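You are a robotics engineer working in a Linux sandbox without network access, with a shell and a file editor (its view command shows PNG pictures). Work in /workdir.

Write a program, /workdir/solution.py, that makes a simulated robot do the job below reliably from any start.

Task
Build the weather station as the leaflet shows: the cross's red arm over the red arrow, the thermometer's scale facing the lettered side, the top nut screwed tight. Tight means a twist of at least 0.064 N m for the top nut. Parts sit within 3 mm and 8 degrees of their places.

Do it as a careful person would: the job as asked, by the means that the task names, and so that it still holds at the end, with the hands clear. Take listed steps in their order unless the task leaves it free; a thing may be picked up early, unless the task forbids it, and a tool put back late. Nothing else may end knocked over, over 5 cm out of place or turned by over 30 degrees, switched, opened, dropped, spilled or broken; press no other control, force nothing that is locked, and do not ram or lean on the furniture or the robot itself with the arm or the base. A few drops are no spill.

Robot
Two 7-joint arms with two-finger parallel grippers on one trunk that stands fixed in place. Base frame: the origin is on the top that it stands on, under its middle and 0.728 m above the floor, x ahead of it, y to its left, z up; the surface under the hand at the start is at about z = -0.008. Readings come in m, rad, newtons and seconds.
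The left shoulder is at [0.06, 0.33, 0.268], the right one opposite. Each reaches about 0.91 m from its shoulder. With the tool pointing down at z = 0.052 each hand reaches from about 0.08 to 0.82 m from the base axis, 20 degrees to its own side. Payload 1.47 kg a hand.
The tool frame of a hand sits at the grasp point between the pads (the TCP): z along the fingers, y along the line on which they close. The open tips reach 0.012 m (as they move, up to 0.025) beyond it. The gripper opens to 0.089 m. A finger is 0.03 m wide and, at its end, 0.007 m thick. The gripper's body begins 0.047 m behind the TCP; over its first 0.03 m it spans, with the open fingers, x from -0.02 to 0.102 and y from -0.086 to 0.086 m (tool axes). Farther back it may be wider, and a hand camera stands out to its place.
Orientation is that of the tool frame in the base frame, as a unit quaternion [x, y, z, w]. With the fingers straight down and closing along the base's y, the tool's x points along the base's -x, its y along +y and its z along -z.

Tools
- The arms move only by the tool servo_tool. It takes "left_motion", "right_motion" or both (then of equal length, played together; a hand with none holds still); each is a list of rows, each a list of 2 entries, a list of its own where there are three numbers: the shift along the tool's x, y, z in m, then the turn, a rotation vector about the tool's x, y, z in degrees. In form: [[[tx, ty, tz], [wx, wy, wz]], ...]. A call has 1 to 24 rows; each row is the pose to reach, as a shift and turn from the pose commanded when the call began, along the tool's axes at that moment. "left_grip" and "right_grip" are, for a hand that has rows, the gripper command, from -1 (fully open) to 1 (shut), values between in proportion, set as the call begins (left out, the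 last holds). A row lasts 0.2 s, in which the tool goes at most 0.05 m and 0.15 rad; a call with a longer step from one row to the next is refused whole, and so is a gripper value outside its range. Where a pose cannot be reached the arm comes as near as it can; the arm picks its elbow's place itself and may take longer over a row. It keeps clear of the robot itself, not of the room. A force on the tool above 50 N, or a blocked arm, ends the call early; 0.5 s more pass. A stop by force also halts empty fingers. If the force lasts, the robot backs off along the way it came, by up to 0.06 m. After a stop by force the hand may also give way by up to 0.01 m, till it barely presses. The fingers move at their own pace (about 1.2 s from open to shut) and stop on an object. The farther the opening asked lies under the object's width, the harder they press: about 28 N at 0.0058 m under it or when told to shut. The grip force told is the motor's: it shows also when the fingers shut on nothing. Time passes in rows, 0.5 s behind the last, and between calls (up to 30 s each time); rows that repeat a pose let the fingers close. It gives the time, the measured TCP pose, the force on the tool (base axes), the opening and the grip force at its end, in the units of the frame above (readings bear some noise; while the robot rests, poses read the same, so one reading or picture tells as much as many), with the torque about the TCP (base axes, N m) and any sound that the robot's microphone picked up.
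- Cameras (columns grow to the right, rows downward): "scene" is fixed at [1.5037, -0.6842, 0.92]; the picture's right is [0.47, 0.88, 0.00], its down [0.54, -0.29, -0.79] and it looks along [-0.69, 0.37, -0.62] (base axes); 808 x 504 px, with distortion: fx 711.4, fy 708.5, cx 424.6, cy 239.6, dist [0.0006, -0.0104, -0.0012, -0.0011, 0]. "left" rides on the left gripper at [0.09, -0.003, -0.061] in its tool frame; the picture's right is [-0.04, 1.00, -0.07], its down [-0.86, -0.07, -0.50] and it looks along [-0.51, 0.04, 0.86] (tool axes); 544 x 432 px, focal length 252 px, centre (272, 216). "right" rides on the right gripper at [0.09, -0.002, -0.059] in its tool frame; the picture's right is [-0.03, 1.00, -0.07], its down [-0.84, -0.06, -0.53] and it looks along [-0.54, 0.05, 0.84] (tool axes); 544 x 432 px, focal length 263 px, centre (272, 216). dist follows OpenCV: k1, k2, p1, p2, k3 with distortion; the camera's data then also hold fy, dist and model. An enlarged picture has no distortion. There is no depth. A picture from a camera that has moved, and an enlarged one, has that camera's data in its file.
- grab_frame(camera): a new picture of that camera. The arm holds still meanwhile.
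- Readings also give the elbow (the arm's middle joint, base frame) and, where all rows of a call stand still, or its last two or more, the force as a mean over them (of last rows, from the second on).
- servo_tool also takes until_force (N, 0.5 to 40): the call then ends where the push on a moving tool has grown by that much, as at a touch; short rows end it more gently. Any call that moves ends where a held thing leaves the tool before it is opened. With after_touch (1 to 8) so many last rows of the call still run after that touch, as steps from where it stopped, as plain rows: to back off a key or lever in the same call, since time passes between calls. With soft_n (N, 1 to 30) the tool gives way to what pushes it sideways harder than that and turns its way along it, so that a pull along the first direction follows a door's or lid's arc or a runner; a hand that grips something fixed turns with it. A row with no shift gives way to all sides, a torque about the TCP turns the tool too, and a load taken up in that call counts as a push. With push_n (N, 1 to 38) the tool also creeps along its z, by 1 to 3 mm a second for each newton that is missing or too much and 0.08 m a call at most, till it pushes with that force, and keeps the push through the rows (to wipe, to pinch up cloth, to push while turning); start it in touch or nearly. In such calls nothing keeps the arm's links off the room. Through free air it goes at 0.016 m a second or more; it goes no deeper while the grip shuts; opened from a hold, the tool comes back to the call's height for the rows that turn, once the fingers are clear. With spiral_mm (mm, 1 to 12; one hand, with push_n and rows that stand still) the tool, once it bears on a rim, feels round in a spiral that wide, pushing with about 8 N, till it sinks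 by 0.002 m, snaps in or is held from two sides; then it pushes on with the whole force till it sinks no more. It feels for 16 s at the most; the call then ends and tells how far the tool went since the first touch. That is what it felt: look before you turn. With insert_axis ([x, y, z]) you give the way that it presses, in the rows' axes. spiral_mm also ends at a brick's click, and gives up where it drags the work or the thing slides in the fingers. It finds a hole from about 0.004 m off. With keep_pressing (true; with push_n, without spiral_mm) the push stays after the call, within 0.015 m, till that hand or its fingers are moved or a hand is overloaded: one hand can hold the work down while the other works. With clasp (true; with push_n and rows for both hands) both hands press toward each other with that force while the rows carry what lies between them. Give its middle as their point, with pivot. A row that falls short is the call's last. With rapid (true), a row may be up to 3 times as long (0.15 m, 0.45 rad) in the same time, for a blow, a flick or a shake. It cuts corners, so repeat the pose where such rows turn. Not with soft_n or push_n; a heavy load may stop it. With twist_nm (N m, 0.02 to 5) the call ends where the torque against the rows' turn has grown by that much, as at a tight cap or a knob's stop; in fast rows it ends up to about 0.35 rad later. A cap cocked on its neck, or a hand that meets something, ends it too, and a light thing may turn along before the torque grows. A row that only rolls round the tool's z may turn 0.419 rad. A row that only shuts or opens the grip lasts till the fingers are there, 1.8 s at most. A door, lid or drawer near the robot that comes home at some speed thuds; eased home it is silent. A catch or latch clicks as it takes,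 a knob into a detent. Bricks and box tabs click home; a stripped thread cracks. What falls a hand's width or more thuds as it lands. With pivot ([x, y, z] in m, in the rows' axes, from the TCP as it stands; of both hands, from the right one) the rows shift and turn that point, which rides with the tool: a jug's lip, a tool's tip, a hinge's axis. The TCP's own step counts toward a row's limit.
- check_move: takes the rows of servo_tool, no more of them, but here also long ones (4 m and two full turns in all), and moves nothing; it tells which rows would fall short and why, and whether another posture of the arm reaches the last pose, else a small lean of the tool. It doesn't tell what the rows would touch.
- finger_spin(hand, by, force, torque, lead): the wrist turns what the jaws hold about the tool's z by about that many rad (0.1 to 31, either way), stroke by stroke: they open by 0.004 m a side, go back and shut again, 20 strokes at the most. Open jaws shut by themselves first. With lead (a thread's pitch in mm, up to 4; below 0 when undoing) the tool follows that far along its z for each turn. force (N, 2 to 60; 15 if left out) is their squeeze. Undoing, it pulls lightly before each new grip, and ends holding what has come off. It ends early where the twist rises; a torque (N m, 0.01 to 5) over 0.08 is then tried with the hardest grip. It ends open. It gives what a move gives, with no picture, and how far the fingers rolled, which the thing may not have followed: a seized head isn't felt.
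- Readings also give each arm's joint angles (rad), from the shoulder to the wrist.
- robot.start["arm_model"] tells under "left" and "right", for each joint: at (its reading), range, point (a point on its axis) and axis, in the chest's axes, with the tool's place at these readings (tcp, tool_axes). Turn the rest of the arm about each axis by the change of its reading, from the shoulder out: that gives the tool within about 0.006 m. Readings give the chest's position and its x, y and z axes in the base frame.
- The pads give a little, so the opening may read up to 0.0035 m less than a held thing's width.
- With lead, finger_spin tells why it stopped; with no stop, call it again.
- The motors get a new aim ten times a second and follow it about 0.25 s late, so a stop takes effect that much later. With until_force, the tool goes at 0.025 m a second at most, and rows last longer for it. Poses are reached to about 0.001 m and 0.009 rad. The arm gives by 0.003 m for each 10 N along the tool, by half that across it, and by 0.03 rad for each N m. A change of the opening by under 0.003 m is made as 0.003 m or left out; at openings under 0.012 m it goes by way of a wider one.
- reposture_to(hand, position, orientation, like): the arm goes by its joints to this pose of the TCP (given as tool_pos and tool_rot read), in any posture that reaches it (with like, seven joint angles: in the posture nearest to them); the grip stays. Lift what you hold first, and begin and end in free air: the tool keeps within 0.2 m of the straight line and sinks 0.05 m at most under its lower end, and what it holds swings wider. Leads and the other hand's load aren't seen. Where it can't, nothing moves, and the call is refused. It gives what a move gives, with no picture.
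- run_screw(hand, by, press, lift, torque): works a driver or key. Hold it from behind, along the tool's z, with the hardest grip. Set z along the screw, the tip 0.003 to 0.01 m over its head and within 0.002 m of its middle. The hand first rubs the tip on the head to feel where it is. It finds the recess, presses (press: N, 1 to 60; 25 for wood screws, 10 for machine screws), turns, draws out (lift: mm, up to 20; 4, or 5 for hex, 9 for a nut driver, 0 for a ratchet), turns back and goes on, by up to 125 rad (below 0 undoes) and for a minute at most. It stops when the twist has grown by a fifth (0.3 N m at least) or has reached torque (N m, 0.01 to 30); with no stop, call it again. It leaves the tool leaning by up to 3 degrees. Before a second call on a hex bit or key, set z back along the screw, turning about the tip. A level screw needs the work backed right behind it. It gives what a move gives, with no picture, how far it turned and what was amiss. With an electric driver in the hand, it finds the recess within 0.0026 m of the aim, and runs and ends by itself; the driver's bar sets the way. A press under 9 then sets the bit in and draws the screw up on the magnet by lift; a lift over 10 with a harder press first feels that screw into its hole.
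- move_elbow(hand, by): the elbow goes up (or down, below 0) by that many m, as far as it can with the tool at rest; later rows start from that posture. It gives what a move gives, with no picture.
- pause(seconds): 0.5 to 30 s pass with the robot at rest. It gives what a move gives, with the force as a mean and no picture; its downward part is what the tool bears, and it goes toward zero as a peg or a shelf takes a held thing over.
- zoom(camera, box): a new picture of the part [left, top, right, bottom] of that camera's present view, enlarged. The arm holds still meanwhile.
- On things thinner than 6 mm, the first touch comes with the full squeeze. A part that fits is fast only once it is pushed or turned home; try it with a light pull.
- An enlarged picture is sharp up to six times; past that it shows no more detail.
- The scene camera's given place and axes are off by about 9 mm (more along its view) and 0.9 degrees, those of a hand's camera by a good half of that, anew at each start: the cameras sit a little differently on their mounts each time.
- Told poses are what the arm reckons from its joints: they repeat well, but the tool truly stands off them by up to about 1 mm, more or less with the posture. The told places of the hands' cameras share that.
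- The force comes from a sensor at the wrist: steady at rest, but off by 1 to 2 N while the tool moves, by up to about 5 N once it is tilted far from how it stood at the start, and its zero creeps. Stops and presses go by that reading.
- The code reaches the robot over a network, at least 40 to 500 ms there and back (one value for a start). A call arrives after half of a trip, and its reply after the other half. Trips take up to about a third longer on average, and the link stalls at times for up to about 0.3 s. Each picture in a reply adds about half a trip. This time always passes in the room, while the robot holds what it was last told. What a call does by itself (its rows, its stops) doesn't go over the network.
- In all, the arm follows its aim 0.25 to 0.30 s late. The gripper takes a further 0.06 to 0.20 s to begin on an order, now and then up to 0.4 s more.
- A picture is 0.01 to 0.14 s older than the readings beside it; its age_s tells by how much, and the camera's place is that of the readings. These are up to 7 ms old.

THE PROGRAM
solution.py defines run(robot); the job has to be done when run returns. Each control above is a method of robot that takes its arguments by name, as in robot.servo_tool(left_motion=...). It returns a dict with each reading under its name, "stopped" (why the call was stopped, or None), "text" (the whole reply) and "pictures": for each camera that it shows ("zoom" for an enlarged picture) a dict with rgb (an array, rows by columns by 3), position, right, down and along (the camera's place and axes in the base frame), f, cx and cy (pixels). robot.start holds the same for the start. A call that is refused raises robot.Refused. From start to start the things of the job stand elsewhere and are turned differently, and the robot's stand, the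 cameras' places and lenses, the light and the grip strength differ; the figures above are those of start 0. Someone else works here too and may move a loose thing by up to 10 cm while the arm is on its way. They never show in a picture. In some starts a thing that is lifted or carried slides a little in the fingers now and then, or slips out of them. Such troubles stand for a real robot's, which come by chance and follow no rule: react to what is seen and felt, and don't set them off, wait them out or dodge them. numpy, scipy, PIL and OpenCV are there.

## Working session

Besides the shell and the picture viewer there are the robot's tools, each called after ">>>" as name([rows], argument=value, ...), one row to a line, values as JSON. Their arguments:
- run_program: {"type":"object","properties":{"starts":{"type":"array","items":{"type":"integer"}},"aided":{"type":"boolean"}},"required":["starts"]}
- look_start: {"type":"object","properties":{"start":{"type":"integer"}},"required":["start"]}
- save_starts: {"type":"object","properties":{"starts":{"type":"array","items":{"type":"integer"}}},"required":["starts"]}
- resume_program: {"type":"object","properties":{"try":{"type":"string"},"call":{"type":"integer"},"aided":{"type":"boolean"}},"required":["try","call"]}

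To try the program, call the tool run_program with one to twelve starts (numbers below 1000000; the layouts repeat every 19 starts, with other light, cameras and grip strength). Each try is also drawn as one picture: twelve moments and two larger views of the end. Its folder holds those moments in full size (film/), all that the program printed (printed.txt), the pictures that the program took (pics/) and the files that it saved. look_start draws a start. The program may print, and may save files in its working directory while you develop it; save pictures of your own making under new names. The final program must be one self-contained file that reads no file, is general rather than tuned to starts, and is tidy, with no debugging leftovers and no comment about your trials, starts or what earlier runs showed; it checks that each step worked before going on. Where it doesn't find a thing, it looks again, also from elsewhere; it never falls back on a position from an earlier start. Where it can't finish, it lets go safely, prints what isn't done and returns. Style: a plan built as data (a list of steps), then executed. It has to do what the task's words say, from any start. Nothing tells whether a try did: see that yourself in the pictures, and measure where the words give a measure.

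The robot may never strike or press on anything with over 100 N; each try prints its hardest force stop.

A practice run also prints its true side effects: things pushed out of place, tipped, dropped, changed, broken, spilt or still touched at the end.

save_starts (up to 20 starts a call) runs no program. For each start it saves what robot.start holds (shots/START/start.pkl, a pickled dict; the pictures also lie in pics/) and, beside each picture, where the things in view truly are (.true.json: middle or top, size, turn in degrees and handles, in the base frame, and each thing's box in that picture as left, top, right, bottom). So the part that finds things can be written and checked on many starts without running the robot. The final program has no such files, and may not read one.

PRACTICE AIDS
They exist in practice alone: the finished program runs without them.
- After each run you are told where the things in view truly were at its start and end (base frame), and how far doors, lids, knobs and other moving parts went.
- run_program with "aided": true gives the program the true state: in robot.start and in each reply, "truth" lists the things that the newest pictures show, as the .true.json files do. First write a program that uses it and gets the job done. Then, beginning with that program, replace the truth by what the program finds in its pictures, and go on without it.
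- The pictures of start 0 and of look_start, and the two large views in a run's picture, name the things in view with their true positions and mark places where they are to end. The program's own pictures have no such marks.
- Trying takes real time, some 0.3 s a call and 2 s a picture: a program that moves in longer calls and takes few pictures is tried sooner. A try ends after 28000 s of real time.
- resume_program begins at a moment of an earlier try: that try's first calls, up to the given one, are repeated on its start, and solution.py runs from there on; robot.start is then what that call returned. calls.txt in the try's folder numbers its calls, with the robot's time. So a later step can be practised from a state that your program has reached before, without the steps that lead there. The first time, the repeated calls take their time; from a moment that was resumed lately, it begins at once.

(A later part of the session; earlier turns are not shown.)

```bash
cd /workdir && ls -la . src dev runs 2>/dev/null | head -100 && wc -l src/*.py
```

```text
.:
total 124
drwxr-xr-x  8 agent agent  4096 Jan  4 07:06 .
drwxr-xr-x 22 root  root   4096 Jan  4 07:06 ..
drwxr-xr-x  3 agent agent  4096 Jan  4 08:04 dev
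drwxr-xr-x  2 agent agent  4096 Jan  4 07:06 pics
drwxr-xr-x 27 agent agent  4096 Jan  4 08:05 runs
drwxr-xr-x 29 agent agent  4096 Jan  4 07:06 shots
-rw-r--r--  1 agent agent    88 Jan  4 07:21 solution.py
drwxr-xr-x  2 agent agent  4096 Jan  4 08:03 src
drwxr-xr-x  3 agent agent  4096 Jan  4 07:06 start0
-rw-r--r--  1 agent agent 79305 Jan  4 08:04 ws.py

dev:
total 20724
drwxr-xr-x 3 agent agent    4096 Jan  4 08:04 .
drwxr-xr-x 8 agent agent    4096 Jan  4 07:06 ..
drwxr-xr-x 2 agent agent    4096 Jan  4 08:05 __pycache__
-rw-r--r-- 1 agent agent   23629 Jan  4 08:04 all.txt
-rwxr-xr-x 1 agent agent      53 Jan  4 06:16 build.sh
-rw-r--r-- 1 agent agent    2391 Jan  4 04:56 cal.py
-rw-r--r-- 1 agent agent    2802 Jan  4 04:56 cal1.py
-rw-r--r-- 1 agent agent     304 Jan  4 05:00 cal16l.npy
-rw-r--r-- 1 agent agent     304 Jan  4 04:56 cal16r.npy
-rw-r--r-- 1 agent agent     176 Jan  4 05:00 cal16s.npy
-rw-r--r-- 1 agent agent    2320 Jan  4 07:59 cs.py
-rw-r--r-- 1 agent agent    2188 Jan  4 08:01 dim.py
-rw-r--r-- 1 agent agent     518 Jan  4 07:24 ed.py
-rw-r--r-- 1 agent agent    3974 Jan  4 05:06 exp3.py
-rw-r--r-- 1 agent agent    2587 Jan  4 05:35 exp4.py
-rw-r--r-- 1 agent agent    1783 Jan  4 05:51 exp5.py
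-rw-r--r-- 1 agent agent    1038 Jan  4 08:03 lay.py
-rw-r--r-- 1 agent agent 2650023 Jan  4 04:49 leaf.png
-rwxr-xr-x 1 agent agent     242 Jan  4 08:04 lg.sh
-rw-r--r-- 1 agent agent 3659384 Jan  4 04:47 m0.png
-rw-r--r-- 1 agent agent 3961035 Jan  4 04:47 m12.png
-rw-r--r-- 1 agent agent  672098 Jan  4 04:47 m18.png
-rw-r--r-- 1 agent agent 3709972 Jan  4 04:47 m6.png
-rw-r--r-- 1 agent agent    1675 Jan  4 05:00 meas.py
-rw-r--r-- 1 agent agent     872 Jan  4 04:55 mont.py
-rw-r--r-- 1 agent agent 3185371 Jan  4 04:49 parts.png
-rw-r--r-- 1 agent agent    7950 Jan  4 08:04 rec.py
-rw-r--r-- 1 agent agent     317 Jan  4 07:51 relog.py
-rw-r--r-- 1 agent agent    2964 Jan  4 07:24 rp.py
-rw-r--r-- 1 agent agent    1742 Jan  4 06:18 scenecorr.pkl
-rw-r--r-- 1 agent agent    1262 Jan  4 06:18 t1.py
-rw-r--r-- 1 agent agent    1296 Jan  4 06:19 t2.py
-rw-r--r-- 1 agent agent    1484 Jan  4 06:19 t3.py
-rw-r--r-- 1 agent agent    1725 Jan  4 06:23 t4.py
-rw-r--r-- 1 agent agent    1126 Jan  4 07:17 t5.py
-rw-r--r-- 1 agent agent  847430 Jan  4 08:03 v.png
-rw-r--r-- 1 agent agent 2367967 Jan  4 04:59 v2.png
-rw-r--r-- 1 agent agent    1864 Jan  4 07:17 vt.py
-rw-r--r-- 1 agent agent    2946 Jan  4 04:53 xlib.py

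runs:
total 108
drwxr-xr-x 27 agent agent 4096 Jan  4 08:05 .
drwxr-xr-x  8 agent agent 4096 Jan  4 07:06 ..
drwxr-xr-x  2 agent agent 4096 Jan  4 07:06 002_start15
drwxr-xr-x  2 agent agent 4096 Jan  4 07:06 003_start15
drwxr-xr-x  2 agent agent 4096 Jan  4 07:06 005_start16
drwxr-xr-x  2 agent agent 4096 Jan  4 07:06 006_start16
drwxr-xr-x  2 agent agent 4096 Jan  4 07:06 007_start16
drwxr-xr-x  2 agent agent 4096 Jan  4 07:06 008_start16
drwxr-xr-x  2 agent agent 4096 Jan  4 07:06 009_start16
drwxr-xr-x  2 agent agent 4096 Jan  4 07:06 010_start0
drwxr-xr-x  2 agent agent 4096 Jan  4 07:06 010_start1
drwxr-xr-x  2 agent agent 4096 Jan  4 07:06 010_start2
drwxr-xr-x  2 agent agent 4096 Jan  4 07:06 010_start3
drwxr-xr-x  2 agent agent 4096 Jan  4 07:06 010_start4
drwxr-xr-x  2 agent agent 4096 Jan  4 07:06 010_start5
drwxr-xr-x  2 agent agent 4096 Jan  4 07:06 010_start6
drwxr-xr-x  2 agent agent 4096 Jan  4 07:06 010_start7
drwxr-xr-x  2 agent agent 4096 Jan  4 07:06 010_start8
drwxr-xr-x  2 agent agent 4096 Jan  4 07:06 010_start9
drwxr-xr-x  6 agent agent 4096 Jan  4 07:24 011_start16
drwxr-xr-x  5 agent agent 4096 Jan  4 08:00 012_start16
drwxr-xr-x  5 agent agent 4096 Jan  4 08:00 012_start3
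drwxr-xr-x  5 agent agent 4096 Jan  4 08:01 012_start4
drwxr-xr-x  5 agent agent 4096 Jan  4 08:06 013_start0
drwxr-xr-x  5 agent agent 4096 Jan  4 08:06 013_start16
drwxr-xr-x  5 agent agent 4096 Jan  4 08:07 013_start3
drwxr-xr-x  5 agent agent 4096 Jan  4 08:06 013_start4

src:
total 104
drwxr-xr-x 2 agent agent  4096 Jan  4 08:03 .
drwxr-xr-x 8 agent agent  4096 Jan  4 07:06 ..
-rw-r--r-- 1 agent agent   467 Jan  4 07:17 00_head.py
-rw-r--r-- 1 agent agent  2286 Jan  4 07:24 10_geometry.py
-rw-r--r-- 1 agent agent  8631 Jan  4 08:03 20_shapes.py
-rw-r--r-- 1 agent agent 13775 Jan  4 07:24 30_vision.py
-rw-r--r-- 1 agent agent 12098 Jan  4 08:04 40_arm.py
-rw-r--r-- 1 agent agent  4843 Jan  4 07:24 50_plan.py
-rw-r--r-- 1 agent agent 15142 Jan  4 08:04 60_site.py
-rw-r--r-- 1 agent agent  8006 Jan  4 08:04 70_eyes.py
-rw-r--r-- 1 agent agent 14057 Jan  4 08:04 80_builder.py
   14 src/00_head.py
   78 src/10_geometry.py
  159 src/20_shapes.py
  264 src/30_vision.py
  239 src/40_arm.py
   98 src/50_plan.py
  275 src/60_site.py
  133 src/70_eyes.py
  297 src/80_builder.py
 1557 total
```

```bash
cd /workdir && cat src/00_head.py src/10_geometry.py src/20_shapes.py
```

```text
"""Builds the weather station of the leaflet with two arms, a scene camera and two hand cameras."""

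import itertools
from dataclasses import dataclass, field, replace
from functools import cached_property, lru_cache

import cv2
import numpy as np
from numpy.linalg import inv, norm
from scipy.ndimage import gaussian_filter1d, maximum_filter
from scipy.spatial import ConvexHull
from scipy.spatial.distance import cdist
from scipy.spatial.transform import Rotation

# ---------------------------------------------------------------------------
# Frames. A pose is a 4 x 4 matrix; most helpers also take stacks of them.
# ---------------------------------------------------------------------------

MM = 0.001
X, Y, Z = np.eye(3)


def shift(offset):
    offset = np.asarray(offset, float)
    pose = np.tile(np.eye(4), offset.shape[:-1] + (1, 1))
    pose[..., :3, 3] = offset
    return pose


def twist(rotvec):
    rotvec = np.asarray(rotvec, float)
    pose = np.tile(np.eye(4), rotvec.shape[:-1] + (1, 1))
    matrix = Rotation.from_rotvec(rotvec.reshape(-1, 3)).as_matrix()
    pose[..., :3, :3] = matrix.reshape(rotvec.shape[:-1] + (3, 3))
    return pose


def turn(axis, degrees):
    return twist(np.multiply.outer(np.radians(degrees), axis))


def nudge(vector):
    """The pose of a shift (first three numbers) and a rotation vector (last three)."""
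    return shift(vector[:3]) @ twist(vector[3:6])


def origin(pose):
    return pose[..., :3, 3]


def apply(pose, points):
    return np.asarray(points) @ np.swapaxes(pose[..., :3, :3], -1, -2) + origin(pose)[..., None, :]


def apply_one(pose, point):
    return pose[..., :3, :3] @ np.asarray(point, float) + origin(pose)


def rotvec_of(pose):
    return Rotation.from_matrix(pose[..., :3, :3]).as_rotvec()


def heading(vector):
    return np.degrees(np.arctan2(vector[..., 1], vector[..., 0]))


def lean(pose):
    """Degrees between the pose's z and the vertical."""
    return np.degrees(np.arccos(np.clip(pose[..., 2, 2], -1, 1)))


def levelled(pose, point=(0, 0, 0)):
    """The pose turned about one of its points until its z is upright, level or upside down."""
    about = shift(apply_one(pose, point))
    return about @ turn(unit(np.cross(Z, pose[:3, 2])), -wrap(lean(pose), 90)) @ inv(about) @ pose


def wrap(degrees, period=360):
    return (degrees + period / 2) % period - period / 2


def unit(vectors):
    return vectors / np.maximum(norm(vectors, axis=-1, keepdims=True), 1e-12)


def blend(first, second, share):
    """The pose that lies this share of the way from the first to the second."""
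    between = inv(first) @ second
    return first @ shift(np.multiply.outer(share, origin(between))) \
        @ twist(np.multiply.outer(share, rotvec_of(between)))


# ---------------------------------------------------------------------------
# Shapes: unions of convex solids, with the edges and colours that a camera sees.
# The builders take millimetres; a finished shape is in metres.
# ---------------------------------------------------------------------------

CURVE, CREASE, LINE = range(3)


def block(xs, ys, zs):
    return np.array(list(itertools.product(xs, ys, zs)), float)


def circle(radius, z, x=0, y=0, sides=32):
    angle = np.arange(sides) * 2 * np.pi / sides
    return np.column_stack([x + radius * np.cos(angle), y + radius * np.sin(angle), z + 0 * angle])


def lathe(*profile, x=0, y=0, sides=32):
    """A round solid from its (radius, z) pairs."""
    return np.vstack([circle(radius, z, x, y, sides) for radius, z in profile])


def fin(outline, thickness):
    """A flat solid from its (x, z) outline."""
    return np.array([(x, side * thickness / 2, z) for x, z in outline for side in (-1, 1)])


def rectangle(xs, ys, z):
    return np.array([(xs[i], ys[j], z) for i, j in ((0, 0), (1, 0), (1, 1), (0, 1))], float)


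class Shape:
    def __init__(self, solids=(), marks=(), rings=(), clear=False):
        """solids: (colour, corners). marks: (outline, normal, colour or None), flat on a face.
        rings: dark lines printed round z. A clear shape hides nothing behind it."""
        self.solids, self.marks, self.rings, self.clear = list(solids), list(marks), list(rings), clear
        self.corners = np.vstack([corners for _, corners in self.solids]) * MM
        self.middle = (self.corners.min(0) + self.corners.max(0)) / 2
        self.radius = norm(self.corners - self.middle, axis=1).max()
        hulls = [ConvexHull(corners * MM) for _, corners in self.solids]
        planes = [np.unique(hull.equations.round(6), axis=0) for hull in hulls]
        self.planes = np.vstack(planes)
        self.first_plane = np.cumsum([0] + [len(p) for p in planes[:-1]])
        self._sample_edges(hulls)
        self._sample_skin(hulls)

    def __add__(self, other):
        return Shape(self.solids + other.solids, self.marks + other.marks, self.rings + other.rings)

    def _sample_edges(self, hulls):
        segments = []
        for hull in hulls:
            for face, others in enumerate(hull.neighbors):
                for corner, other in enumerate(others):
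                    normals = hull.equations[[face, other], :3]
                    if other > face and normals[0] @ normals[1] < 0.9999:
                        ends = hull.points[np.delete(hull.simplices[face], corner)]
                        segments.append((*ends, *normals, CREASE if normals[0] @ normals[1] < 0.6 else CURVE))
        for line, normal, _ in self.marks:
            segments += [(a, b, normal, normal, CREASE) for a, b in zip(line * MM, np.roll(line, -1, 0) * MM)]
        for ring in self.rings:
            for a, b in zip(ring * MM, np.roll(ring, -1, 0) * MM):
                outward = unit((a + b) * (1, 1, 0))
                segments.append((a, b, outward, outward, LINE))
        rows = []
        for a, b, left, right, kind in segments:
            count = max(1, round(norm(b - a) / max(2 * MM, self.radius / 25)))
            rows += [(a + (b - a) * (i + 0.5) / count, unit(b - a), left, right, kind) for i in range(count)]
        self.edge, self.along, self.left, self.right, self.kind = map(np.array, zip(*rows))

    def _sample_skin(self, hulls):
        faces = [(hull.points[corners], plane[:3], colour) for hull, (colour, _) in zip(hulls, self.solids)
                 for corners, plane in zip(hull.simplices, hull.equations)]
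        faces += [(line[[0, i, i + 1]] * MM + normal * 1e-5, normal, colour)
                  for line, normal, colour in self.marks if colour for i in range(1, len(line) - 1)]
        triangles, normals, colours = map(np.array, zip(*faces))
        areas = norm(np.cross(triangles[:, 1] - triangles[:, 0], triangles[:, 2] - triangles[:, 0]), axis=1) / 2
        for colour in np.unique(colours):
            areas[colours == colour] *= max(1, 0.06 * areas.sum() / areas[colours == colour].sum())

        def scatter(count):
            chosen = np.searchsorted(np.cumsum(areas) / areas.sum(), (np.arange(count) + 0.5) / count)
            shares = np.random.default_rng(0).dirichlet((1, 1, 1), count)
            return np.einsum("nk,nkd->nd", shares, triangles[chosen]), normals[chosen], colours[chosen]

        self.skin, self.normal, self.colour = scatter(500)
        cloud = np.vstack([self.corners, self.edge, scatter(4000)[0]])
        self.cloud = cloud[np.unique(np.round(cloud / max(4 * MM, self.radius / 20)), axis=0, return_index=True)[1]]

    def hides(self, pose, eye, points, swell=-0.3 * MM):
        """Which of the points lie inside or behind this shape, seen from the eye."""
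        hidden = np.zeros(len(points), bool)
        back = inv(pose)
        eye, points = apply_one(back, eye), apply(back, points)
        near = norm(np.cross(unit(points - eye), self.middle - eye), axis=1) < self.radius + 2 * MM
        if near.any() and not self.clear:
            at_point = points[near] @ self.planes[:, :3].T + self.planes[:, 3] - swell
            at_eye = self.planes[:, :3] @ eye + self.planes[:, 3] - swell
            crossing = at_point / (at_point - at_eye + 1e-15)
            enter = np.where(at_point > 0, np.where(at_eye < 0, crossing, 2), 0)
            leave = np.where((at_point <= 0) & (at_eye > 0), crossing, 1)
            hidden[near] = (np.maximum.reduceat(enter, self.first_plane, 1)
                            < np.minimum.reduceat(leave, self.first_plane, 1)).any(1)
        return hidden


def bored(radius, height):
    """The two mouths of the bore that takes the mast's rod."""
    return [(circle(radius, height, sides=16), Z, None), (circle(radius, 0, sides=16), -Z, None)]


def cross_shape():
    arm = [block((13, 43), (-3, 3), (0, 5)), lathe((10.1, 0), (10.1, 4.4), x=51.3, sides=16)]
    solids = [("white", block((-13, 13), (-13, 13), (0, 16)))]
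    solids += [("red" if angle == 90 else "white", apply(turn(Z, angle), piece))
               for angle in (0, 90, 180, 270) for piece in arm]
    return Shape(solids, [(rectangle((-6.5, 6.5), (-6.5, 6.5), z), side, None) for z, side in ((16, Z), (0, -Z))])


def rotor_shape():
    dome = lathe(*[(14 * np.cos(a), 14 * np.sin(a)) for a in np.radians((0, 22, 45, 68, 88))], sides=16)
    arm = [block((11, 40), (-2, 2), (9.7, 14.8)), apply(shift((53, 2, 13.8)) @ turn(X, 90), dome)]
    solids = [lathe((12, 0), (12, 16))] + [apply(turn(Z, angle), piece) for angle in (0, 120, 240) for piece in arm]
    return Shape([("yellow", solid) for solid in solids], bored(4.5, 16))


def leaflet_shape():
    face = shift((0, -96, 3)) @ turn(X, 60)
    picture = apply(face, rectangle((47, 194), (24, 71), 0))
    return Shape([("", apply(face, block((-210, 210), (0, 303), (-3, 0))))], [(picture, face[:3, 2], "green")])


BASE = Shape([("green", block((-140, 140), (-45, 45), (-28, 0)))],
             [(circle(20.65, 0, x=-105), Z, None),
              (rectangle((-6.55, 6.55), (-6.55, 6.55), 0), Z, None),
              (rectangle((89.4, 120.6), (-4.55, 4.55), 0), Z, None),
              (np.array([(-10, 20.3, 0), (10, 20.3, 0), (0, 42.3, 0)]), Z, "red")])
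BOARD = Shape([("", block((-400, 400), (-180, 140), (-37, -28)))])
LEAFLET = leaflet_shape()
MAST = Shape([("", block((-5.8, 5.8), (-5.8, 5.8), (0, 75.4))), ("", lathe((11.9, 58.4), (11.9, 59.3), (11.2, 60))),
              ("", lathe((4, 76), (4, 148), (3.15, 150), sides=24))], [(circle(11.2, 60), Z, None)])
MAST_HOLDER = Shape([("amber", block((-25, 25), (-25, 25), (-4, 16)))])
CROSS = cross_shape()
SPACER = Shape([("black", lathe((9, 0), (9, 16)))], bored(4.5, 16))
VANE = Shape([("red", lathe((12, 0), (12, 16))),
              ("red", block((-47, 47), (-2.3, 2.3), (6, 10))),
              ("red", fin(((-66, 0), (-66, 26), (-42, 12), (-42, 0)), 3)),
              ("red", fin(((44, 0), (44, 14), (67, 7)), 3))], bored(4.5, 16))
ROTOR = rotor_shape()
NUT = Shape([("blue", lathe((12.8, 0), (12.8, 14.5), (11.7, 16)))],
            [(circle(11.7, 16), Z, None), (circle(4, 0, sides=16), -Z, None)])
TUBE = Shape([("", lathe((20, 0), (20, 75)))], [(circle(17, 75), Z, None)],
             [circle(20.1, z) for z in range(26, 67, 8)], clear=True)
FUNNEL = Shape([("blue", lathe((18, 9.5), (27.4, 21), (27.4, 31))), ("blue", lathe((16.4, 0), (16.4, 10)))],
               [(circle(25.4, 31), Z, None)])
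THERMOMETER = Shape([("orange", block((-15, 15), (-4, 4), (0, 90)))])
THERMOMETER_HOLDER = Shape([("amber", block((-28, 28), (-17, 17), (-4, 16)))])
```

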